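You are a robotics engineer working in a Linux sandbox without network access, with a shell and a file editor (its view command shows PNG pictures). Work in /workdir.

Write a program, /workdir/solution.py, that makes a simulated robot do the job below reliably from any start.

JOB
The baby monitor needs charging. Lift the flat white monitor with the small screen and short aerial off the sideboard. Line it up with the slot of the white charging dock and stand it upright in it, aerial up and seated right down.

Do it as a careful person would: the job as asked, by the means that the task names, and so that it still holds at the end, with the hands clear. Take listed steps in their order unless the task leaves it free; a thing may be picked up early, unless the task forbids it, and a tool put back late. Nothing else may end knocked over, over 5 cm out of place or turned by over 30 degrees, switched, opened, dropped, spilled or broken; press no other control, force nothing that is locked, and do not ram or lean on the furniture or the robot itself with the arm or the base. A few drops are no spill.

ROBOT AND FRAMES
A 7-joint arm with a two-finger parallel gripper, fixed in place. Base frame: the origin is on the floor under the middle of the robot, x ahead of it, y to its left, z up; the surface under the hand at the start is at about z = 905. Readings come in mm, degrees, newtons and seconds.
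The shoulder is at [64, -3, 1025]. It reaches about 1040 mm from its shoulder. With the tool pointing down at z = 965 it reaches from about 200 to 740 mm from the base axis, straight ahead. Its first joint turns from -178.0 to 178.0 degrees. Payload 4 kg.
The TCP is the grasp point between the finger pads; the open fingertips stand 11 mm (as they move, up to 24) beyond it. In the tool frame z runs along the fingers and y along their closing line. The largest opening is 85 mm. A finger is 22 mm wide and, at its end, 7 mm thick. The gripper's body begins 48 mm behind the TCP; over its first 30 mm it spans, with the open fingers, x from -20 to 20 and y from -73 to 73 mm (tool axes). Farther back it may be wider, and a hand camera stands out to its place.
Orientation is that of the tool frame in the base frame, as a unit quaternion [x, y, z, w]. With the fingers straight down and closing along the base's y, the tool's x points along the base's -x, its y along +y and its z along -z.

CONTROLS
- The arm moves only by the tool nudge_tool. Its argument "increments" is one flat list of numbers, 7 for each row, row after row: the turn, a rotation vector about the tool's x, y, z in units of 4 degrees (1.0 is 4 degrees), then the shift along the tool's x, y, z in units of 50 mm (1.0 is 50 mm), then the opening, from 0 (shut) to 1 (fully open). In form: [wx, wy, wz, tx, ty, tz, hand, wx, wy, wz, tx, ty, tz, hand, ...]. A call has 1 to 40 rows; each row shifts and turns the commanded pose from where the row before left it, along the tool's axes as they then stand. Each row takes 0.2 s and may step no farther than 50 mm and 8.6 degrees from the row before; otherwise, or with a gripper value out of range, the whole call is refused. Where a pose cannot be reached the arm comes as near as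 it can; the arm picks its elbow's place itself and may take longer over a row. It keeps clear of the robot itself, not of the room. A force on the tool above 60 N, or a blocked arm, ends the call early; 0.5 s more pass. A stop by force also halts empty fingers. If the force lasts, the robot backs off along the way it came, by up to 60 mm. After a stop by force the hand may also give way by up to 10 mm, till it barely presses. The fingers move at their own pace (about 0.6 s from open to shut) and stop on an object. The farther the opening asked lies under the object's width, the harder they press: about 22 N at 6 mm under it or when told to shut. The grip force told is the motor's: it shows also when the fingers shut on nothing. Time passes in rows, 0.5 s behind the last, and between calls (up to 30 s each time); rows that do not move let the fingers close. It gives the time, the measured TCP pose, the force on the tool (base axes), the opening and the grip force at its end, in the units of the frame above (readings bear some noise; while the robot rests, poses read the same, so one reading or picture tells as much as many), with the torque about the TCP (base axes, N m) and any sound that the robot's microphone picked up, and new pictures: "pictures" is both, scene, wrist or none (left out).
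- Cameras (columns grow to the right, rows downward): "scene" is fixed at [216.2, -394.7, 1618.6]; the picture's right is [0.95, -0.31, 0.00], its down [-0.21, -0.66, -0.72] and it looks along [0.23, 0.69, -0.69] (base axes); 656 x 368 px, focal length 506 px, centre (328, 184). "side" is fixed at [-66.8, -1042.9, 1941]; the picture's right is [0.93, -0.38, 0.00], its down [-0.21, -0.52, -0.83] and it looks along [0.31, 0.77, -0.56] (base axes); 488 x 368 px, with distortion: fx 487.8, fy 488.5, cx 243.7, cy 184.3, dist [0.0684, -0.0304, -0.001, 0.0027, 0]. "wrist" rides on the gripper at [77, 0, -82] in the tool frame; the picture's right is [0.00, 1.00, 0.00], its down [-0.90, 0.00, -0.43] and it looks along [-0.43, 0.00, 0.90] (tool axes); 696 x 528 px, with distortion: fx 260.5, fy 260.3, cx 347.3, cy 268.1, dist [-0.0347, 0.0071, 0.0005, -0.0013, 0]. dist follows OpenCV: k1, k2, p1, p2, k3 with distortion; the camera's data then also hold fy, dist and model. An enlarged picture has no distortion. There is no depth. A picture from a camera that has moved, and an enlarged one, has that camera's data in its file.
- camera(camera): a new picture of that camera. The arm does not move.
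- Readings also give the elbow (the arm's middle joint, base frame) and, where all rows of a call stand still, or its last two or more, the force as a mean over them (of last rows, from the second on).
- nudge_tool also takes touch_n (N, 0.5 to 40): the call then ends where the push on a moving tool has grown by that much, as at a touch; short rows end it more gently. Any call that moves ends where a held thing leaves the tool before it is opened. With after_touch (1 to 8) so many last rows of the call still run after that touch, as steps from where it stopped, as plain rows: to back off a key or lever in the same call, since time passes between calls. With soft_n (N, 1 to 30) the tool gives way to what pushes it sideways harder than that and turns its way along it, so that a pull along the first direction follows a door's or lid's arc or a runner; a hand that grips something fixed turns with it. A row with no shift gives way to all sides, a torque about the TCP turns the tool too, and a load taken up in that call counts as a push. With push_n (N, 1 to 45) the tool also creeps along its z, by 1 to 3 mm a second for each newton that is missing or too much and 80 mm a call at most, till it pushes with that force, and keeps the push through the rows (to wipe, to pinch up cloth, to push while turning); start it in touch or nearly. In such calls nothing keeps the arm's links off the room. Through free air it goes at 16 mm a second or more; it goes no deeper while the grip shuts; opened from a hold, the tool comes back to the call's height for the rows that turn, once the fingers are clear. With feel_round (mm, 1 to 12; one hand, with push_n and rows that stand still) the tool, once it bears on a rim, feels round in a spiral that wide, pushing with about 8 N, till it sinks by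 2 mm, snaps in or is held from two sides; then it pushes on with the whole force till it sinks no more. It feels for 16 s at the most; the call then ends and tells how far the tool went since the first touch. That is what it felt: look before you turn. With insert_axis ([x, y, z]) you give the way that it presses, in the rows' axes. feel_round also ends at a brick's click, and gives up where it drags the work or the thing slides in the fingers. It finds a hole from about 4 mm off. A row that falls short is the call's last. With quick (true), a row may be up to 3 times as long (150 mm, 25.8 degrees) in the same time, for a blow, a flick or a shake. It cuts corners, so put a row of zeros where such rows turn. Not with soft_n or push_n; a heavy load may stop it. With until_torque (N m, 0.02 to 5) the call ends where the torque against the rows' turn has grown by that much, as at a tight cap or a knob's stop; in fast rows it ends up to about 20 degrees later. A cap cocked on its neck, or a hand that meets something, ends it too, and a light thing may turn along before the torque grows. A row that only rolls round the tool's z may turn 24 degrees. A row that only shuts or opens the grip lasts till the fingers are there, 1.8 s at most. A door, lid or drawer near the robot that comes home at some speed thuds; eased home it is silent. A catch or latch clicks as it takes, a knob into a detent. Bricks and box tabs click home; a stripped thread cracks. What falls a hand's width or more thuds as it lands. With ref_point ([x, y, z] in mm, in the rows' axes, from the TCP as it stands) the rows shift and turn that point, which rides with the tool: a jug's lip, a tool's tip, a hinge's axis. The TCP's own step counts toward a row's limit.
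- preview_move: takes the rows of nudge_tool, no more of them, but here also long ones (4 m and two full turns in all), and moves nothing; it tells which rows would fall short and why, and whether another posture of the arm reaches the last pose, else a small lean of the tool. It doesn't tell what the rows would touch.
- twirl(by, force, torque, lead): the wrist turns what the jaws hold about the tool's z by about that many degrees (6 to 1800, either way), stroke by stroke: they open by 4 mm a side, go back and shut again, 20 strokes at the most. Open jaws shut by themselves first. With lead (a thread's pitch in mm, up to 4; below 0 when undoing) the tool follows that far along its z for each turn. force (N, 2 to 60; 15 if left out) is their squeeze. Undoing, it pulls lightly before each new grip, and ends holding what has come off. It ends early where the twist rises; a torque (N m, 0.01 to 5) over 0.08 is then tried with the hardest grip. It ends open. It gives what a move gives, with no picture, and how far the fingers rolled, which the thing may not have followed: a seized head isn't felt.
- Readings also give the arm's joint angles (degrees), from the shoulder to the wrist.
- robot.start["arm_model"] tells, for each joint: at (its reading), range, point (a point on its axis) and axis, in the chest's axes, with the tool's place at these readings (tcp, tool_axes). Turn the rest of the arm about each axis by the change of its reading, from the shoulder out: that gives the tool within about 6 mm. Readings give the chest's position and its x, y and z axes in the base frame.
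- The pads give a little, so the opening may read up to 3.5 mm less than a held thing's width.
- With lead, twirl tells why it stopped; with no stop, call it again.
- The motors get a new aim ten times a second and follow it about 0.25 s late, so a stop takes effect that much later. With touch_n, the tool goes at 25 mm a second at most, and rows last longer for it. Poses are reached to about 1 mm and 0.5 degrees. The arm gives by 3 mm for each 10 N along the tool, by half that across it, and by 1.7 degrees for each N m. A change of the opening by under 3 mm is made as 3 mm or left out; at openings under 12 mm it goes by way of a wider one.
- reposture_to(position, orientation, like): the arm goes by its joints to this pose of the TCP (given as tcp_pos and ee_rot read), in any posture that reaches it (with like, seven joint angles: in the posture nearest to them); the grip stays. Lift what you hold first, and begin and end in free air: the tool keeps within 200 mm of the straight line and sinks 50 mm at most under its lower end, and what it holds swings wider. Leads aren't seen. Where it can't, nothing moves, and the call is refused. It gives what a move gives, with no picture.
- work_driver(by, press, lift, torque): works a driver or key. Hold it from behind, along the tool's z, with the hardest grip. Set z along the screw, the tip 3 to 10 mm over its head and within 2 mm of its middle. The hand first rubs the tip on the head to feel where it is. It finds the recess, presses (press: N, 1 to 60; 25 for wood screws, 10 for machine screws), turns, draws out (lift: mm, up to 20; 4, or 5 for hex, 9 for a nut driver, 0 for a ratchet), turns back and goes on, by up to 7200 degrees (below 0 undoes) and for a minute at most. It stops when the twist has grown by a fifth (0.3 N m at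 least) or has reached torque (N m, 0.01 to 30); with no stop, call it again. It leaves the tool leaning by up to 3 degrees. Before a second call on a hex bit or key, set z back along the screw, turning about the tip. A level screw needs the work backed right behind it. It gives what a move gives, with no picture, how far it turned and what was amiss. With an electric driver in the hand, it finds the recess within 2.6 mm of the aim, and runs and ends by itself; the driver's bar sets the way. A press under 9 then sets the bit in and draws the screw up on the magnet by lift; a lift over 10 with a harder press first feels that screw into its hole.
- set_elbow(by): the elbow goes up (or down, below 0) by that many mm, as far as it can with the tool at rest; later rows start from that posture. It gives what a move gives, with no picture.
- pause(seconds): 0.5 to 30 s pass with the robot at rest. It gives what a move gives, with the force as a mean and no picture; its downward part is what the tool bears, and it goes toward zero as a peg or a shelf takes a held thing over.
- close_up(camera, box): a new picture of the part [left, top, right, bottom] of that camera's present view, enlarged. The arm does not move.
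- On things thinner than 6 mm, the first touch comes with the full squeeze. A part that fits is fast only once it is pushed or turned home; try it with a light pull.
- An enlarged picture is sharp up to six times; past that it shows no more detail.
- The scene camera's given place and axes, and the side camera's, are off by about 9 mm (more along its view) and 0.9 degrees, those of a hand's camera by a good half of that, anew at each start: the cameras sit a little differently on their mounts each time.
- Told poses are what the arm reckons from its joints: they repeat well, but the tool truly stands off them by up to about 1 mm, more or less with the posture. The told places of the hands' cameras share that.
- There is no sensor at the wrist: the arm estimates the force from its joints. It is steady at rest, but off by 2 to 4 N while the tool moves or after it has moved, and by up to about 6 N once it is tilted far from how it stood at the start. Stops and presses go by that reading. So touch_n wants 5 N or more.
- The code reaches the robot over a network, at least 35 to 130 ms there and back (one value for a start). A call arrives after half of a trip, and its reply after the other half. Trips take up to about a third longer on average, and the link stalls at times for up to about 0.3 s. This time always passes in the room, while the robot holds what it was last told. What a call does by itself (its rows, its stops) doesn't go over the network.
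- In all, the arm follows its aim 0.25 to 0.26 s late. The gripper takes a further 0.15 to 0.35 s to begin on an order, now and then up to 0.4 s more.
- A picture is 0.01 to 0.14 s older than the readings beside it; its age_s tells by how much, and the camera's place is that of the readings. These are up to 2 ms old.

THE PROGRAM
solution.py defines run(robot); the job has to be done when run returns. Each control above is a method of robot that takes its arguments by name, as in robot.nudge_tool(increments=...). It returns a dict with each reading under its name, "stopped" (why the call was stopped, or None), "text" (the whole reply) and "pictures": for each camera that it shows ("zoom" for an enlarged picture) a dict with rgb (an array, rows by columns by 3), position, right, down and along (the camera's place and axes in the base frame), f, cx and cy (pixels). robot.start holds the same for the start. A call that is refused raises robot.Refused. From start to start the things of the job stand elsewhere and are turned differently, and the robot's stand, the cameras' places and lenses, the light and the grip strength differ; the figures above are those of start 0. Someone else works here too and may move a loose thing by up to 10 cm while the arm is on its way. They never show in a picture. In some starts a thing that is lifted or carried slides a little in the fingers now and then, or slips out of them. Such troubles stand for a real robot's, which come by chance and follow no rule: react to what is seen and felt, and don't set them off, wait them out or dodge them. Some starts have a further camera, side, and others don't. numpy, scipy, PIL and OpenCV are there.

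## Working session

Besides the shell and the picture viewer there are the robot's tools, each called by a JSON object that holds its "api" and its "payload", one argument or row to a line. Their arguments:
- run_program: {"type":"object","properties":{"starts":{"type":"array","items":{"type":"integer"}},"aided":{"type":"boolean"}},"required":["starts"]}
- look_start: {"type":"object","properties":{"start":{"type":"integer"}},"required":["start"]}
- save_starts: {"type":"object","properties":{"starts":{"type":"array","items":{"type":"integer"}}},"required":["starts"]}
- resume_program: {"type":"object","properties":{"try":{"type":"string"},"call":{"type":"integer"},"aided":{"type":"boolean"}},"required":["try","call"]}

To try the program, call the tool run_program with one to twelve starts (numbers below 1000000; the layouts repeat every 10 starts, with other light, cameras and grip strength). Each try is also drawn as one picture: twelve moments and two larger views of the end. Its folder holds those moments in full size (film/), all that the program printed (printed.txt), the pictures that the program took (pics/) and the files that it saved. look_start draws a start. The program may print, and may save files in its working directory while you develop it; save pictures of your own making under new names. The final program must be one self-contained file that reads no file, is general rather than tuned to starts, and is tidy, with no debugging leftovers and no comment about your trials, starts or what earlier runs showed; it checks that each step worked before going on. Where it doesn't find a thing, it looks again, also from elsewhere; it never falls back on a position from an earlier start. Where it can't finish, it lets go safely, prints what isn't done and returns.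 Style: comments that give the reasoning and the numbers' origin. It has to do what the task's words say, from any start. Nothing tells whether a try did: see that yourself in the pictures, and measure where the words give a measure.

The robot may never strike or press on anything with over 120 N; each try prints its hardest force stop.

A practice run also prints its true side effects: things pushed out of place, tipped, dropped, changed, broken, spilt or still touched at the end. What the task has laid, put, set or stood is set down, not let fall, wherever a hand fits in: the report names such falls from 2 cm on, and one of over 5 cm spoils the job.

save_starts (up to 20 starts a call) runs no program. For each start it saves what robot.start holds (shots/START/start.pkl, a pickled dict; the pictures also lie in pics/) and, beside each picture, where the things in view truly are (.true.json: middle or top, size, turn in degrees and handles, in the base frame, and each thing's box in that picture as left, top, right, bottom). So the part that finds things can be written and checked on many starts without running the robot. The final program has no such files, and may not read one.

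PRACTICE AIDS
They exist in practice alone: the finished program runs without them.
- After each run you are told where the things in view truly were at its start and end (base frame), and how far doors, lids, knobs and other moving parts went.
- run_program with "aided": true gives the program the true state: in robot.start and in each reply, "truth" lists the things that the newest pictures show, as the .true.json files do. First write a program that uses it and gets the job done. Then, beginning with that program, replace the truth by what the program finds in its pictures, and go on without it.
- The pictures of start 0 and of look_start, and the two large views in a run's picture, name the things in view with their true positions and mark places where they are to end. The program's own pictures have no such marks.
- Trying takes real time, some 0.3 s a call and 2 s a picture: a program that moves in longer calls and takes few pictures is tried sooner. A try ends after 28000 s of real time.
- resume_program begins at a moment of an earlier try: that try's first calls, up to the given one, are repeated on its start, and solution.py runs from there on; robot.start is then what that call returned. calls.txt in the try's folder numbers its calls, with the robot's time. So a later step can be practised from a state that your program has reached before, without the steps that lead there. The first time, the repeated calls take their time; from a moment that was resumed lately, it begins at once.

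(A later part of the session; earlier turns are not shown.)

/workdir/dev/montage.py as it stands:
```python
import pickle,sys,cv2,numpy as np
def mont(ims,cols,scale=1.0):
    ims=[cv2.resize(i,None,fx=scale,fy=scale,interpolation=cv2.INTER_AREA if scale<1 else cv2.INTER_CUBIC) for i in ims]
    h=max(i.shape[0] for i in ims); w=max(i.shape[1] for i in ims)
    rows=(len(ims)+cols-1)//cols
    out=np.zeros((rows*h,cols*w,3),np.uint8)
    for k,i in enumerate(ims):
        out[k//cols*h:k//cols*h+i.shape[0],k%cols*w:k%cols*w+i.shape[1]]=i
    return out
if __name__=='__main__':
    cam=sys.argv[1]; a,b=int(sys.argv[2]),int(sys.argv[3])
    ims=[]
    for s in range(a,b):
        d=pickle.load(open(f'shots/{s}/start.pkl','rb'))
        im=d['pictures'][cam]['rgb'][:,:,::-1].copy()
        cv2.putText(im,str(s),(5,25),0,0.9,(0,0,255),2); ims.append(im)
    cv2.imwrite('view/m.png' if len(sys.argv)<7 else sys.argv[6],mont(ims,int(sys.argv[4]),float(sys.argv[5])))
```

```bash
cd /workdir; cat src/d_job.py; cat src/z_dev.py
```

```text
# ---------------------------------------------------------------------------------------- the job

class Trouble(Exception):
    """A step did not work out. The job goes on from a new look."""


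class Slipped(Trouble):
    """The monitor has left the fingers."""


class Stuck(Exception):
    """The job cannot be finished."""


class Job:
    def __init__(self, robot):
        self.robot, self.reading = robot, robot.start
        self.arm, self.planner = Arm(robot.start), None
        self.white, self.mount = None, np.eye(4)
        self.places = {}  # the last known pose of each thing
        self.opening = OPEN  # as asked of the fingers
        self.grip = None  # the grip, as last measured, while the monitor is held
        self.aside = 0.0  # how far from the slot's middle the cord makes the monitor go in

    # Moving

    @property
    def tool(self):
        pose = shift(self.reading["tcp_pos"])
        pose[:3, :3] = Rotation.from_quat(self.reading["ee_rot"]).as_matrix()
        return pose

    @property
    def joints(self):
        return np.array(self.reading["joint angles"], float)

    def send(self, changes, **options):
        rows = [np.r_[turn_of(change) / 4, change[:3, 3] / 50, self.opening / OPEN] for change in changes]
        self.reading = self.robot.nudge_tool(increments=np.ravel(rows).tolist(), **options)
        if self.grip:
            self.places[MONITOR] = self.tool @ invert(self.grip.pose)
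            lost = "left the tool" in (self.reading["stopped"] or "")
            if lost or self.reading["grip_width"] < self.grip.width - 6:
                self.grip = None
                raise Slipped("The monitor slipped out of the fingers.")
        return self.reading["stopped"] is None

    def move(self, path, step=40, degrees=7.9, **options):
        """Follow a path in rows of at most that step and turn. Tells whether nothing stopped it."""
        poses = [self.tool]
        for goal in path:
            poses += sweep(poses[-1], goal, step, degrees)
        del poses[0]
        while poses:
            poses = [self.tool] + sweep(self.tool, poses[0], step, degrees) + poses[1:]
            if not self.send([invert(a) @ b for a, b in zip(poses, poses[1:41])], **options):
                return False
            poses = poses[41:]
        return True

    def travel(self, path):
        self.opening = OPEN
        if not self.move(path):
            raise Trouble("Something was in the hand's way.")

    def set_fingers(self, opening):
        self.opening = opening
        self.send([np.eye(4)] * 2)

    def withdraw(self):
        """Draw the empty hand back along its fingers, to the height at which it travels."""
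        width = self.reading["grip_width"]
        if 3 < width < self.opening - 3 or self.opening < 3 < width:  # the fingers are on something
            self.set_fingers(min(width + 25, OPEN))
        if hand_height(self.tool) < SAFE - 5:
            self.move([backed_off(self.tool, 0)], step=15)

    def go_up_to(self, pose):
        """Take a plain posture high over the top. The way there is made in free air."""
        self.withdraw()
        place = self.tool[:3, 3]
        inner = np.r_[place[:2] * min(1, 450 / norm(place[:2])), max(place[2], TOP + 280)]
        self.opening = OPEN
        self.move([placed_at(self.tool, shift(inner))])
        self.reading = self.robot.reposture_to(
            position=pose[:3, 3].tolist(), orientation=Rotation.from_matrix(pose[:3, :3]).as_quat().tolist(),
            like=self.arm.posture(pose).tolist())

    # Looking

    def view_of(self, picture):
        view = View(picture, self.white, self.mount)
        width = self.reading["grip_width"]
        for side in (-1, 1):  # the pads' grey sides would pass for white
            pad = itertools.product((-12, 12), (side * width / 2, side * (width / 2 + 14)),
                                    (fingertip(width) - 42, fingertip(width) + 1))
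            view.blank(apply(self.tool, list(pad)))
        return view

    def look(self):
        picture = self.robot.camera(camera="wrist")["pictures"]["wrist"]
        if self.white is None:
            self.white = white_of(picture)
        return self.view_of(picture)

    def enlarge(self, view, thing, pose):
        """An enlarged picture of a thing in the present wide view."""
        pixels = view.project(apply(pose, thing.points))
        margin = 25 * view.scale(apply(pose, thing.middle))
        box = np.clip([pixels.min(axis=0) - margin, pixels.max(axis=0) + margin], 0, view.size)
        if (box[1] - box[0]).min() < 20:
            return view
        reply = self.robot.close_up(camera="wrist", box=box.astype(int).ravel().tolist())
        return self.view_of(reply["pictures"]["zoom"])

    def besides(self, thing):
        return [(other, pose) for other, pose in self.places.items() if other is not thing]

    def search(self, view, thing):
        """Look for a thing all over a wide view. Gives an enlarged view of it, or None."""
        others = self.besides(thing)
        level = FREE[[0, 1, 2, 5]]  # the height is left free for the error of the camera's place
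        found = [settle(view, thing, pose, level, others) for pose in guesses(view, thing, others)]
        found.sort(key=lambda option: -option[1])
        ways = FREE if thing is MONITOR and self.planner else level  # after a fall it may lean on something
        seeds = [pose for pose, _ in found[:8]] + ([self.places[thing]] if thing in self.places else [])
        found = sorted((settle(view, thing, pose, ways, others) for pose in seeds), key=lambda option: -option[1])
        best = None
        for pose, worth in found[:3]:
            if worth < 0.3 or (best and (best[1] > 0.8 or distance(thing, pose, best[0]) < 15)):
                continue
            close = self.enlarge(view, thing, pose)
            pose, worth = settle(close, thing, pose, ways, others)
            if worth > (best[1] if best else 0.5):
                best = pose, worth, close
        if best is None:
            return None
        self.places[thing] = best[0]
        if self.planner:
            self.places[thing] = rested(best[0]) if thing is MONITOR else fit([best[2]], DOCK, best[0] @ shift(
                (TOP - best[0][2, 3]) * Z), ON_TOP, others)
            self.planner.dock = self.places[DOCK]
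        return best[2]

    def overviews(self, heading):
        """Go to one high place after another and give the wide view from each.

        The hand leans outward to take in the wall, and is turned by 40 degrees to keep its last
        joint from the end of its range.
        """
        side = -np.copysign(40, self.joints[6])
        for sideways, yaw in ((0, side), (0, -side), (-45, -side), (45, -side), (90, -side), (-90, -side)):
            pose = turn((heading + sideways) * Z) @ shift([450, 0, TOP + 320]) @ turn(-18 * Y)
            try:
                self.go_up_to(pose @ turn(yaw * Z) @ DOWN)
            except self.robot.Refused:
                continue
            yield self.look()

    def rough_heading(self):
        """The direction of the things, as the fixed camera shows them; else where it is aimed."""
        picture = self.robot.start["pictures"]["scene"]
        view = View(picture, white_of(picture), np.eye(4))
        places = []
        for thing in (MONITOR, DOCK):
            found = [settle(view, thing, pose, FREE[[0, 1, 2, 5]]) for pose in guesses(view, thing)]
            pose, worth = max(found, key=lambda option: option[1], default=(None, 0))
            if worth > 0.75:
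                places.append(pose[:3, 3])
        eye, aim = view.camera[:3, 3], view.camera[:3, 2]
        return bearing(np.mean(places, axis=0) if places else eye + aim * (TOP - eye[2]) / aim[2])

    def view_closely(self, thing, earlier=(), **options):
        target = apply(self.places[thing], thing.middle)
        path = self.planner.viewpoint(self.joints, self.tool, target, self.places[MONITOR], earlier, **options)
        if path is None:
            return next(self.overviews(bearing(target)), None) or self.look()
        self.travel(path)
        return self.look()

    def locate(self, thing):
        """Find a thing anew: from near its last place, from two other sides, then from high up."""
        earlier = []
        for _ in range(3):
            earlier.append(self.view_closely(thing, earlier))
            close = self.search(earlier[-1], thing)
            if close:
                return close
        for view in self.overviews(bearing(self.places[thing][:3, 3])):
            close = self.search(view, thing)
            if close:
                return close
        raise Stuck(f"the {thing.name} is not to be seen on the sideboard")

    def track(self, thing, least=0.35):
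        """Measure a thing again where it should be, and raise Trouble if it is not there."""
        view, others, before = self.look(), self.besides(thing), self.places[thing]
        fits = [fit([view], thing, before, ON_TOP, others, reaches) for reaches in (NARROW, WIDE)]
        worths = [merit(view, thing, pose, others) for pose in fits]
        wide = int(worths[1] > worths[0] + 0.1)
        if worths[wide] < least or distance(thing, fits[wide], before) > 15:
            raise Trouble(f"The {thing.name} is no longer where it was.")
        self.places[thing] = fits[wide]
        self.planner.dock = self.places[DOCK]

    # The steps

    def survey(self):
        """Find the monitor, the dock and the wall."""
        wide = None
        for view in self.overviews(self.rough_heading()):
            if MONITOR not in self.places:
                self.search(view, MONITOR)
            if DOCK not in self.places and self.search(view, DOCK):
                wide = view
            if len(self.places) == 2:
                break
        else:
            raise Stuck("the monitor and its dock were not both found")
        self.planner = Planner(self.arm, Room(wide, self.places[DOCK], self.places[MONITOR]), self.places[DOCK])
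        return wide

    def calibrate(self, wide):
        """Fit the camera's mount and the dock together, in views from several sides."""
        views = []
        for _ in range(6):
            view = self.view_closely(DOCK, views)
            others = self.besides(DOCK)
            close = self.enlarge(view, DOCK, self.places[DOCK])
            pose, worth = settle(close, DOCK, self.places[DOCK], FREE[[0, 1, 2, 5]], others)
            if worth < 0.5:  # it has been moved, so the views so far are of no use
                views = [self.locate(DOCK)]
                continue
            views.append(close)
            pose = on_top(*pose[:2, 3], bearing(pose[:3, 0]))
            if len(views) >= 2:
                pose = fit(views, DOCK, pose, ON_TOP, others, calibrate=True)
                if min(merit(view, DOCK, pose, others) for view in views) > 0.5:
                    break
                views = views[-1:]
            self.places[DOCK] = pose
        else:
            raise Stuck("the dock could not be measured")
        self.mount = wide.mount = views[0].mount
        self.places[DOCK] = max((face_right_way(view, DOCK, pose) for view in views), key=lambda found: found[1])[0]
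        # The first view is now better understood.
        monitor = self.places[MONITOR]
        monitor = rested(shift(-lowest(monitor) * Z) @ monitor)
        self.places[MONITOR] = fit([wide], MONITOR, monitor, ON_TOP, self.besides(MONITOR))
        self.planner = Planner(self.arm, Room(wide, self.places[DOCK], self.places[MONITOR]), self.places[DOCK])
        return views

    def clear_slot(self, views):
        """If the dock's own cord lies across the slot, ease it to the slot's nearer end."""
        for _ in range(2):
            cord = cord_in_slot(views, self.places[DOCK])
            if cord is None:
                return
            self.aside = -np.copysign(2.5, cord)
            if abs(cord) > 35.5:  # from there the monitor's rounded corner wedges it aside
                return
            print("The cord lies across the slot; moving it aside.")
            self.squeeze_cord(cord)
            views = [self.locate(DOCK)]

    def squeeze_cord(self, cord):
        """One finger goes into the slot behind the cord, the other outside the slot's end wall.

        Closing them draws the cord to that wall with no net push on the loose dock.
        """
        def pose(opening, outer, attitude):
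            tips = [np.copysign(outer - opening / 2, cord), 0, SEAT + 6]
            return self.places[DOCK] @ shift(tips) @ attitude @ shift(-fingertip(opening) * Z)

        wide = 67 - abs(cord)  # 5 mm outside the wall, and 8 mm behind the cord's side
        attitudes = [turn(lean * X) @ turn(yaw * Z) @ DOWN for lean in (0, -15, 15, -25, 25) for yaw in (-90, 90)]
        attitudes.sort(key=lambda attitude: self.planner.cost(backed_off(pose(wide, 56, attitude)), OPEN)
                       + 2 * angle(attitude[:3, 2], -Z))
        for attitude in attitudes:
            down = pose(wide, 56, attitude)
            path, after = self.planner.travel(self.joints, self.tool, backed_off(down))
            if self.planner.follow(after, [shift(25 * Z) @ down], wide) is not None:
                break
        else:
            return
        self.travel(path)
        self.opening = wide
        self.move([pose(wide, 56, attitude) @ shift(-40 * Z)], step=20)
        self.track(DOCK)
        if self.move([pose(wide, 56, attitude)], step=5, touch_n=6):
            for opening in np.r_[np.arange(wide - 8, 14, -8), 12]:
                self.move([pose(opening, 50.5, attitude)], step=3)
                self.set_fingers(opening if opening > 12 else 0)
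            self.set_fingers(24)
        self.withdraw()

    def pick(self, grip):
        """Close in on the monitor, looking again before each stage, and take it."""
        self.track(MONITOR)
        self.move([self.places[MONITOR] @ grip.pose @ shift(-62 * Z)], step=20)  # the tips still short of it
        self.track(MONITOR)
        self.move([self.places[MONITOR] @ grip.pose @ shift(-55 * Z)])
        self.move([self.places[MONITOR] @ grip.pose], step=5, touch_n=8)
        self.track(MONITOR, least=0.2)
        if norm((self.places[MONITOR] @ grip.pose - self.tool)[:3, 3]) > 4:
            grip.cost += 60
            raise Trouble("The fingers did not get round the monitor.")
        self.set_fingers(0)
        if abs(self.reading["grip_width"] - grip.width + 1) > 4:
            grip.cost += 30
            raise Trouble("The fingers did not close on the monitor as planned.")
        self.grip = copy.copy(grip)

    def check_hold(self):
        """Measure how the monitor sits in the fingers: it can slide and swing between the pads."""
        view, tool, before, others = self.look(), self.tool, self.places[MONITOR], self.besides(MONITOR)
        x, y, z = tool[:3, :3].T
        ways = np.array([np.r_[10 * x, 0 * y], np.r_[10 * z, 0 * y], np.r_[0 * y, 10 * y]])
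        best = merit(view, MONITOR, before, others) + 0.02, before
        for slide, swing in itertools.product((0, 10, 20, 30), (0, -12, 12, -30, 30, -55, 55)):
            seed = shift(tool[:3, 3]) @ turn(swing * y) @ shift(-tool[:3, 3] - slide * Z) @ before
            pose = fit([view], MONITOR, seed, ways, others, WIDE[1:])
            worth = merit(view, MONITOR, pose, others) - min(distance(MONITOR, pose, before) / 100, 0.06)
            if worth > best[0]:
                best = worth, pose
        if best[0] < 0.1:
            raise Trouble("The monitor cannot be made out in the fingers.")
        self.places[MONITOR], self.grip.pose = best[1], invert(best[1]) @ tool
        return distance(MONITOR, best[1], before)

    def move_held(self, path, **options):
        """Take the monitor along a path, at a walk: 60 mm and 20 degrees a second."""
        options = {"step": 12, "degrees": 4, **options}
        return self.move([pose @ self.grip.pose for pose in path], **options)

    def carry(self, path, goal):
        """Follow a path piece by piece, and look at the monitor in the fingers after each piece."""
        while path:
            piece, path = path[:10], path[10:]
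            if not self.move_held(piece):
                raise Trouble("Something was in the monitor's way.")
            if self.check_hold() > 5:
                print("The monitor has slid in the fingers; allowing for it.")
                path = self.plan_carry(goal)

    def plan_carry(self, goal):
        # With the TCP beyond the monitor's body, less than half of the pads is on it.
        if (np.abs(self.grip.pose[:3, 3] - MONITOR.middle) > [38, 14, 52]).any():
            raise Trouble("The hold on the monitor has become too slight.")
        monitor = self.places[MONITOR]
        path = self.planner.carry(self.joints, monitor, self.grip, goal)
        if path is None:
            raise Trouble("As it is now held, the monitor cannot be brought to its place.")
        return [hung(monitor)] + path

    def press_down(self, monitor, height, force):
        """Lower the monitor until it is felt to bear. Gives the height of its foot then."""
        self.move_held([hung(monitor, height - 10)], step=3, touch_n=force)
        return lowest(self.places[MONITOR])

    def insert(self, backwards):
        """From the free spot: over the slot, line up, and down until it stands on the slot's floor."""
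        stage = self.places[MONITOR]
        for aside in self.aside + np.array([0, 0, -2, 2]):
            self.move_held([hung(stage), hung(self.planner.in_dock(backwards))])
            self.track(DOCK, least=0.25)
            goal = self.planner.in_dock(backwards, np.clip(aside, -4, 4))
            self.move_held([hung(goal, RIM + 8)], step=4, touch_n=8)
            # A second push adds to the first, to pass a corner that catches on the rim or the cord.
            # If that ends well within the collar, the monitor has only slid a little and is down.
            if self.press_down(goal, SEAT, 8) < SEAT + 3 or self.press_down(goal, SEAT, 14) < SEAT + 8:
                return
            print("The monitor did not go right down; lifting it to try again.")
            raised = shift((CARRY - SEAT) * Z) @ self.places[MONITOR]
            self.move_held([raised, placed_at(raised, shift(np.r_[stage[:2, 3], raised[2, 3]]))])
            self.check_hold()
            self.plan_carry(goal)
        raise Trouble("The monitor does not go into the slot.")

    def let_go(self):
        opening, self.grip = self.grip.opening, None
        self.set_fingers(opening)
        self.move([backed_off(self.tool)], step=15)

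    def put_down(self):
        """Set the monitor on the top, standing if the hold allows it, and let go."""
        monitor = self.places[MONITOR]
        for rest in (STANDING, nearest_rest(monitor)):
            goals = sorted(self.planner.on_spot(monitor, rest),
                           key=lambda goal: norm(turn_of(invert(monitor) @ goal)))
            paths = (self.planner.carry(self.joints, monitor, self.grip, goal) for goal in goals)
            path = next(filter(None, paths), None)
            if path:
                self.move_held([hung(monitor)] + path)
                break
        self.press_down(self.places[MONITOR], -10, 6)
        self.let_go()

    def transfer(self):
        """Bring the monitor into the dock or, if one grip cannot do that, one stage nearer."""
        choice = self.planner.choose(self.joints, self.tool, self.places[MONITOR])
        if choice is None:  # the arm's posture may be the reason
            for _ in itertools.islice(self.overviews(bearing(self.places[MONITOR][:3, 3])), 2):
                choice = self.planner.choose(self.joints, self.tool, self.places[MONITOR])
                if choice:
                    break
            else:
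                raise Stuck("there is no way to take the monitor where it is")
        grip, goal, path = choice
        self.travel(path)
        self.pick(grip)
        self.carry([hung(self.places[MONITOR])], goal)
        self.carry(self.plan_carry(goal), goal)
        if goal[2, 3] > TOP + SEAT / 2 and goal[2, 2] > 0.9:
            self.insert(backwards=goal[:3, 0] @ self.places[DOCK][:3, 0] < 0)
        elif self.press_down(goal, 0, 6) > 5:
            raise Trouble("The monitor met something on the way down.")
        self.let_go()

    def seated(self):
        """Whether the monitor stands in the slot: it has 4 and 3 mm of play, and a fit errs by 2."""
        inside = invert(self.places[DOCK]) @ self.places[MONITOR]
        off = np.abs(inside[:3, 3] - SEAT * Z)
        return (off < [8, 6, 4]).all() and angle(inside[:3, 2], Z) < 8

    def work(self):
        views = self.calibrate(self.survey())
        for _ in range(12):
            try:
                if views is None:
                    self.withdraw()
                    self.locate(MONITOR)
                    try:
                        self.track(DOCK)
                    except Trouble:
                        self.locate(DOCK)
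                    if self.seated():
                        return
                else:
                    first, views = views, None
                    self.clear_slot(first)
                self.transfer()
            except Trouble as trouble:
                print(trouble)
                if self.grip:
                    with contextlib.suppress(Slipped):
                        self.put_down()
        raise Stuck("it would not go in after many tries")


def run(robot):
    job = Job(robot)
    try:
        job.work()
        print("The monitor stands in its dock, seated right down.")
    except (Stuck, Trouble, robot.Refused) as reason:
        with contextlib.suppress(Trouble, robot.Refused):
            if job.grip:
                job.put_down()
        with contextlib.suppress(robot.Refused):
            job.withdraw()
        print(f"The monitor is not in its dock: {reason}")


# ---- development wrapper
import pickle, time, traceback, builtins
np.set_printoptions(precision=1, suppress=True, linewidth=200)
_out = open('out.txt', 'w'); _log = []; _T = {}
def dbg(*a): builtins.print(*a, file=_out, flush=True)
def print(*a): builtins.print(*a); dbg('PRINT', *a)
def _pose(P):
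    return f"{P[:3,3]-[0,0,TOP]} yaw {bearing(P[:3,0]):.1f} tilt {angle(P[:3,2],Z):.1f}"
class _Rec:
    def __init__(s, robot): s._r = robot; s.start = robot.start; s.Refused = robot.Refused; _log.append(dict(robot.start, tag='start')); s.n = 0
    def __getattr__(s, name):
        f = getattr(s._r, name)
        def call(**kw):
            r = f(**kw); s.n += 1
            tag = '/'.join(fr.name for fr in traceback.extract_stack()[:-1] if fr.name in vars(Job) and fr.name not in ('work', 'send', 'move', 'look', 'transfer'))
            _log.append(dict(r, tag=tag, mount=_job[0].mount, white=_job[0].white, places={k.name: v for k, v in _job[0].places.items()}))
            for t in r.get('truth', []):
                if t['name'] == 'baby monitor': _T['m'] = f"TRUE m {t['centre']} yaw {t['yaw']} tilt {t['tilt']} foot {t['foot_top_z'][0]-905}"
                if t['name'] == 'baby monitor dock' and 'centre' in t: _T['d'] = f"d {t['centre']} {t['yaw']}"
            if name in ('nudge_tool', 'reposture_to'):
                far = [k for k in r if k.startswith('out of reach')]
                dbg(f"{s.n:3d} {tag[-34:]:34s} t={r['time_s']} n={len(kw.get('increments', []))//7} p={np.array(r['tcp_pos'])-[0,0,TOP]} F={r['wrist_force']} w={r['grip_width']} q={np.round(r['joint angles']).astype(int)}", (r['stopped'] or '')[:60], 'FAR' if far else '', r.get('sound', ''))
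            else: dbg(f"{s.n:3d} {tag[-34:]:34s} {name}", *((_T.get('m', ''), _T.get('d', '')) if 'truth' in r else ()))
            return r
        return call
_job = []
def _trace(name):
    f = getattr(Job, name)
    def g(self, *a, **k):
        if not _job: _job.append(self)
        r = f(self, *a, **k)
        th = a[0] if a and isinstance(a[0], Thing) else a[1] if len(a) > 1 and isinstance(a[1], Thing) else DOCK if name == 'calibrate' else MONITOR
        if name == 'check_hold': dbg('      hold', self.grip.pose[:3, 3], self.grip.pose[:3, 2], f'moved {r:.1f} merit {_m[0]}')
        elif name == 'pick': dbg('      grip', a[0].width, a[0].pose[:3, 3], a[0].pose[:3, 2], a[0].pose[:3, 0])
        elif name == 'press_down': dbg(f'      foot {r:.1f}')
        elif name == 'seated': dbg('      seated', r, _pose(invert(self.places[DOCK]) @ self.places[MONITOR] @ shift(TOP * Z * 0) + shift(TOP * Z) - np.eye(4)))
        elif name != '__init__' and th in self.places: dbg('     ', name, th.name, _pose(self.places[th]), 'NONE' if name == 'search' and r is None else '', _m[0], *((self.mount[:3, 3], turn_of(self.mount)) if name == 'calibrate' else ()))
        return r
    setattr(Job, name, g)
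for _n in ('__init__', 'search', 'track', 'calibrate', 'check_hold', 'pick', 'press_down', 'seated'): _trace(_n)
_m = ['']; _merit = merit; _best = [0]
def merit(view, *a, **k):
    r = _merit(view, *a, **k)
    if _best[0] is not view: _best[:] = [view, -9]
    _best[1] = max(_best[1], r); _m[0] = f'{_best[1]:.2f}'
    return r
_cord = cord_in_slot
def cord_in_slot(*a): r = _cord(*a); dbg('      cord', r); return r
_run = run
def run(robot):
    try: _run(_Rec(robot))
    finally: pickle.dump(_log, open('log.pkl', 'wb'))
```

```bash
cd /workdir; cat dev/brief.py; cat dev/lib.py; cat dev/tags.py; cut -c1-230 runs/013_start4/out.txt | head -70
```

```text
import sys,glob,re
for d in sorted(glob.glob(f'/workdir/runs/{sys.argv[1]}*')):
    print('==',d.split('/')[-1])
    try: L=open(d+'/out.txt').read().split('\n')
    except Exception as e: print(e); continue
    true=''
    for l in L:
        m=re.search(r'TRUE (.*)',l)
        if m: true=m.group(1).replace('.0','')
        if re.match(r'\s+(grip|foot|cord|seated)',l) or l.startswith('PRINT'): print(l[:150])
        elif re.match(r'\s+hold',l):
            mv=float(re.search(r'moved (\S+)',l).group(1)); me=float(l.split()[-1])
            if mv>3 or me<.35: print(l,'|',true[:60])
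        elif re.match(r'\s+(track|search|calibrate)',l):
            me=float(re.findall(r' (-?\d\.\d\d)',l)[-1])
            if me<.6 or 'NONE' in l: print(l,'|',true)
        elif ('stopped' in l and 'press_down' not in l) or 'FAR' in l: print(re.sub(r' +',' ',l)[:190])
import pickle,glob,sys,os,time,cv2,numpy as np
np.set_printoptions(precision=2,suppress=True,linewidth=190)
sys.path.insert(0,'/workdir/dev')
from montage import mont
for _f in sorted(glob.glob('/workdir/src/[a-e]_*.py')): exec(compile(open(_f).read(),_f,'exec'))
def load(run): return pickle.load(open(f'/workdir/runs/{run}/log.pkl','rb'))
def truth(r,T=None):
    T=dict(T or {})
    for t in r.get('truth',[]) if isinstance(r,dict) else r:
        if t['name']=='baby monitor':
            T['m']=shift([*t['centre'][:2],t['centre'][2]-67.5])@turn(t['yaw']*Z); T['mt']=t
        if t['name']=='baby monitor dock': T['d']=on_top(*(t.get('centre') or t['top'])[:2],t['yaw'])
    return T
def tool_of(r):
    T=shift(r['tcp_pos']); T[:3,:3]=Rotation.from_quat(r['ee_rot']).as_matrix(); return T
def err(P,T,sym=False):
    D=invert(T)@P
    if sym and D[0,0]<0: D=D@turn(180*Z)
    return np.r_[D[:3,3],turn_of(D)]
def draw(pic,view,items,txt=''):
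    im=pic['rgb'][:,:,::-1].copy()
    for k,(th,P) in enumerate(items):
        for part in th.parts:
            cv2.polylines(im,[np.round(Outline(view,part,P).corners*16).astype(np.int32)],True,[(0,0,255),(255,0,0),(0,160,0),(255,0,255)][k%4],1,cv2.LINE_AA,4)
    cv2.putText(im,txt,(5,20),0,.6,(0,0,255),2)
    return im
import pickle,sys,cv2,numpy as np
sys.path.insert(0,'dev')
from montage import mont
# usage: out cols scale run:idx:cam ...   or   run (list)
if len(sys.argv)==2:
    log=pickle.load(open(f'runs/{sys.argv[1]}/log.pkl','rb'))
    print([(i,r['tag'],''.join(c[0] for c in r.get('pictures',{}))) for i,r in enumerate(log)])
else:
    ims=[]
    for a in sys.argv[4:]:
        run,i,c=a.split(':'); log=pickle.load(open(f'runs/{run}/log.pkl','rb')); r=log[int(i)]
        c={'w':'wrist','s':'scene','z':'zoom','i':'side'}[c]
        im=r['pictures'][c]['rgb'][:,:,::-1].copy(); cv2.putText(im,f"{run} {i} {r['tag']}",(5,20),0,0.6,(0,0,255),2); ims.append(im)
    cv2.imwrite(sys.argv[1],mont(ims,int(sys.argv[2]),float(sys.argv[3])))
  1 survey/overviews/go_up_to          t=4.7 n=1 p=[297.1 230.  316.3] F=[-0.3, 0.0, -0.3] w=85.1 q=[ 44   4   0  70   0 106 136]   
  2 survey/overviews/go_up_to          t=7.5 n=0 p=[449.9  -7.6 319.8] F=[0.3, 0.7, -0.6] w=85.1 q=[  0  -2   2  78   0  85 141]   
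  3 survey/overviews                   camera TRUE m [547.0, -58.0, 972.0] yaw 34.0 tilt 0 foot 0.0 
  4 survey/search/enlarge              close_up TRUE m [547.0, -58.0, 972.0] yaw 34.0 tilt 0 foot 0.0 
      search monitor [543.1 -58.    8. ] yaw 34.0 tilt 0.0  1.00
  5 survey/search/enlarge              close_up TRUE m [547.0, -58.0, 972.0] yaw 34.0 tilt 0 foot 0.0 
      search dock [799.1  48.8   5.6] yaw 119.9 tilt 0.0  0.92
  6 calibrate/view_closely/travel      t=12.9 n=9 p=[721.2  32.5 186.4] F=[1.7, 1.5, -1.4] w=85.1 q=[  2  28  -1  69   1  54 147]   
  7 calibrate/view_closely             camera TRUE m [547.0, -58.0, 972.0] yaw 34.0 tilt 0 foot 0.0 d [798.0, 49.0, 920.0] 120.0
  8 calibrate/enlarge                  close_up TRUE m [547.0, -58.0, 972.0] yaw 34.0 tilt 0 foot 0.0 d [798.0, 49.0, 920.0] 120.0
  9 calibrate/view_closely/travel      t=16.5 n=13 p=[735.9  28.3 182.8] F=[0.2, 2.6, 0.1] w=85.1 q=[  7  43  15  38 -12  85  62]   
 10 calibrate/view_closely             camera TRUE m [547.0, -58.0, 972.0] yaw 34.0 tilt 0 foot 0.0 d [798.0, 49.0, 920.0] 120.0
 11 calibrate/enlarge                  close_up TRUE m [547.0, -58.0, 972.0] yaw 34.0 tilt 0 foot 0.0 d [798.0, 49.0, 920.0] 120.0
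      calibrate dock [798.3  49.5   0. ] yaw 119.2 tilt 0.0  0.93 [-1.1 -5.3  8.8] [-0.4  0.2  0.5]
      cord None
 12 travel                             t=20.3 n=12 p=[458.7  66.1 194.5] F=[0.3, 3.3, -0.6] w=85.1 q=[ 55  12  13 105  48  78  66]   
 13 pick/track                         camera TRUE m [547.0, -58.0, 972.0] yaw 34.0 tilt 0 foot 0.0 d [798.0, 49.0, 920.0] 120.0
      track monitor [546.6 -57.8   0. ] yaw 32.9 tilt 0.0  0.59
 14 pick                               t=22.4 n=7 p=[517.8 -13.3 111. ] F=[-0.4, 2.5, 0.5] w=85.1 q=[ 45  20  20 112  54  57  63]   
 15 pick/track                         camera TRUE m [547.0, -58.0, 972.0] yaw 34.0 tilt 0 foot 0.0 d [798.0, 49.0, 920.0] 120.0
PRINT The monitor is no longer where it was.
 16 withdraw                           t=24.9 n=9 p=[463.8  71.1 194. ] F=[0.2, 0.2, -1.4] w=85.1 q=[ 55  14  14 102  47  79  66]   
 17 locate/view_closely/travel         t=27.2 n=8 p=[557.  -75.6 183.5] F=[-0.7, 1.3, 1.2] w=85.1 q=[  4  27  22  65 -10  90 136]   
 18 locate/view_closely                camera TRUE m [547.0, -58.0, 972.0] yaw 34.0 tilt 0 foot 0.0 d [798.0, 49.0, 920.0] 120.0
 19 locate/search/enlarge              close_up TRUE m [547.0, -58.0, 972.0] yaw 34.0 tilt 0 foot 0.0 d [798.0, 49.0, 920.0] 120.0
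      search monitor [546.9 -57.3   0. ] yaw 33.7 tilt 0.0  1.00
 20 track                              camera TRUE m [547.0, -58.0, 972.0] yaw 34.0 tilt 0 foot 0.0 d [798.0, 49.0, 920.0] 120.0
      track dock [800.2  47.5   0. ] yaw 120.4 tilt 0.0  0.77
      seated False [ 37.6 271.5   0. ] yaw -86.7 tilt 0.0
 21 travel                             t=31.4 n=8 p=[461.7  68.4 194.6] F=[-1.3, 1.5, -0.8] w=85.1 q=[ 56  13  14 103  48  79  66]   
 22 pick/track                         camera TRUE m [547.0, -58.0, 972.0] yaw 34.0 tilt 0 foot 0.0 d [798.0, 49.0, 920.0] 120.0
      track monitor [545.3 -56.7   0. ] yaw 34.0 tilt 0.0  0.56
 23 pick                               t=33.7 n=7 p=[515.1 -12.8 110.7] F=[-0.1, 3.0, -0.7] w=85.1 q=[ 46  19  21 113  55  56  63]   
 24 pick/track                         camera TRUE m [547.0, -58.0, 972.0] yaw 34.0 tilt 0 foot 0.0 d [798.0, 49.0, 920.0] 120.0
PRINT The monitor is no longer where it was.
 25 withdraw                           t=36.2 n=9 p=[459.   70.  195.2] F=[0.7, 1.2, -3.4] w=85.1 q=[ 57  13  14 103  47  79  66]   
 26 locate/view_closely/travel         t=38.5 n=8 p=[555.8 -73.5 182.3] F=[-1.3, 2.9, 0.6] w=85.1 q=[  5  27  24  65 -11  90 137]   
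 27 locate/view_closely                camera TRUE m [547.0, -58.0, 972.0] yaw 34.0 tilt 0 foot 0.0 d [798.0, 49.0, 920.0] 120.0
 28 locate/search/enlarge              close_up TRUE m [547.0, -58.0, 972.0] yaw 34.0 tilt 0 foot 0.0 d [798.0, 49.0, 920.0] 120.0
      search monitor [546.9 -57.2   0. ] yaw 33.6 tilt 0.0  1.00
 29 track                              camera TRUE m [547.0, -58.0, 972.0] yaw 34.0 tilt 0 foot 0.0 d [798.0, 49.0, 920.0] 120.0
      track dock [800.7  47.7   0. ] yaw 120.3 tilt 0.0  0.79
      seated False [ 37.8 272.1   0. ] yaw -86.7 tilt 0.0
 30 travel                             t=42.6 n=8 p=[462.8  69.6 195.3] F=[0.6, 0.9, -1.9] w=85.1 q=[ 58  13  17 103  47  78  66]   
 31 pick/track                         camera TRUE m [547.0, -58.0, 972.0] yaw 34.0 tilt 0 foot 0.0 d [798.0, 49.0, 920.0] 120.0
      track monitor [545.6 -57.    0. ] yaw 33.9 tilt 0.0  0.46
 32 pick                               t=44.8 n=7 p=[515.3 -13.  110.8] F=[0.1, 3.4, -1.5] w=85.1 q=[ 48  20  24 113  54  55  63]   
 33 pick/track                         camera TRUE m [547.0, -58.0, 972.0] yaw 34.0 tilt 0 foot 0.0 d [798.0, 49.0, 920.0] 120.0
PRINT The monitor is no longer where it was.
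 34 withdraw                           t=47.3 n=9 p=[460.4  69.7 194.3] F=[0.2, 0.6, -2.9] w=85.1 q=[ 58  13  17 103  47  78  67]   
 35 locate/view_closely/travel         t=49.8 n=8 p=[556.1 -74.  182.8] F=[-1.3, 1.9, -0.2] w=85.1 q=[  6  27  26  65 -11  90 137]   
 36 locate/view_closely                camera TRUE m [547.0, -58.0, 972.0] yaw 34.0 tilt 0 foot 0.0 d [798.0, 49.0, 920.0] 120.0
 37 locate/search/enlarge              close_up TRUE m [547.0, -58.0, 972.0] yaw 34.0 tilt 0 foot 0.0 d [798.0, 49.0, 920.0] 120.0
      search monitor [547.  -57.3   0. ] yaw 33.7 tilt 0.0  1.00
 38 track                              camera TRUE m [547.0, -58.0, 972.0] yaw 34.0 tilt 0 foot 0.0 d [798.0, 49.0, 920.0] 120.0
      track dock [800.9  47.7   0. ] yaw 120.2 tilt 0.0  0.78
      seated False [ 37.  272.2   0. ] yaw -86.6 tilt 0.0
 39 travel                             t=53.9 n=8 p=[462.4  69.4 194.5] F=[-1.3, 1.7, -1.8] w=85.1 q=[ 60  13  19 103  47  78  67]   
 40 pick/track                         camera TRUE m [547.0, -58.0, 972.0] yaw 34.0 tilt 0 foot 0.0 d [798.0, 49.0, 920.0] 120.0
      track monitor [545.3 -56.7   0. ] yaw 33.7 tilt 0.0  0.54
 41 pick                               t=56.0 n=7 p=[515.7 -13.1 110.9] F=[-1.2, 4.3, 0.4] w=85.1 q=[ 49  20  26 113  53  55  64]   
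 42 pick/track                         camera TRUE m [547.0, -58.0, 972.0] yaw 34.0 tilt 0 foot 0.0 d [798.0, 49.0, 920.0] 120.0
PRINT The monitor is no longer where it was.
 43 withdraw                           t=58.5 n=9 p=[460.2  69.7 195.6] F=[1.4, 0.2, -0.9] w=85.1 q=[ 60  13  19 103  46  78  67]   
 44 locate/view_closely/travel         t=60.9 n=8 p=[555.6 -75.2 181.7] F=[-0.6, 2.6, 0.8] w=85.1 q=[  6  27  27  65 -12  90 138]   
 45 locate/view_closely                camera TRUE m [547.0, -58.0, 972.0] yaw 34.0 tilt 0 foot 0.0 d [798.0, 49.0, 920.0] 120.0
 46 locate/search/enlarge              close_up TRUE m [547.0, -58.0, 972.0] yaw 34.0 tilt 0 foot 0.0 d [798.0, 49.0, 920.0] 120.0
      search monitor [547.  -57.4   0. ] yaw 33.7 tilt 0.0  1.00
 47 track                              camera TRUE m [547.0, -58.0, 972.0] yaw 34.0 tilt 0 foot 0.0 d [798.0, 49.0, 920.0] 120.0
      track dock [800.5  47.4   0. ] yaw 120.3 tilt 0.0  0.78
```

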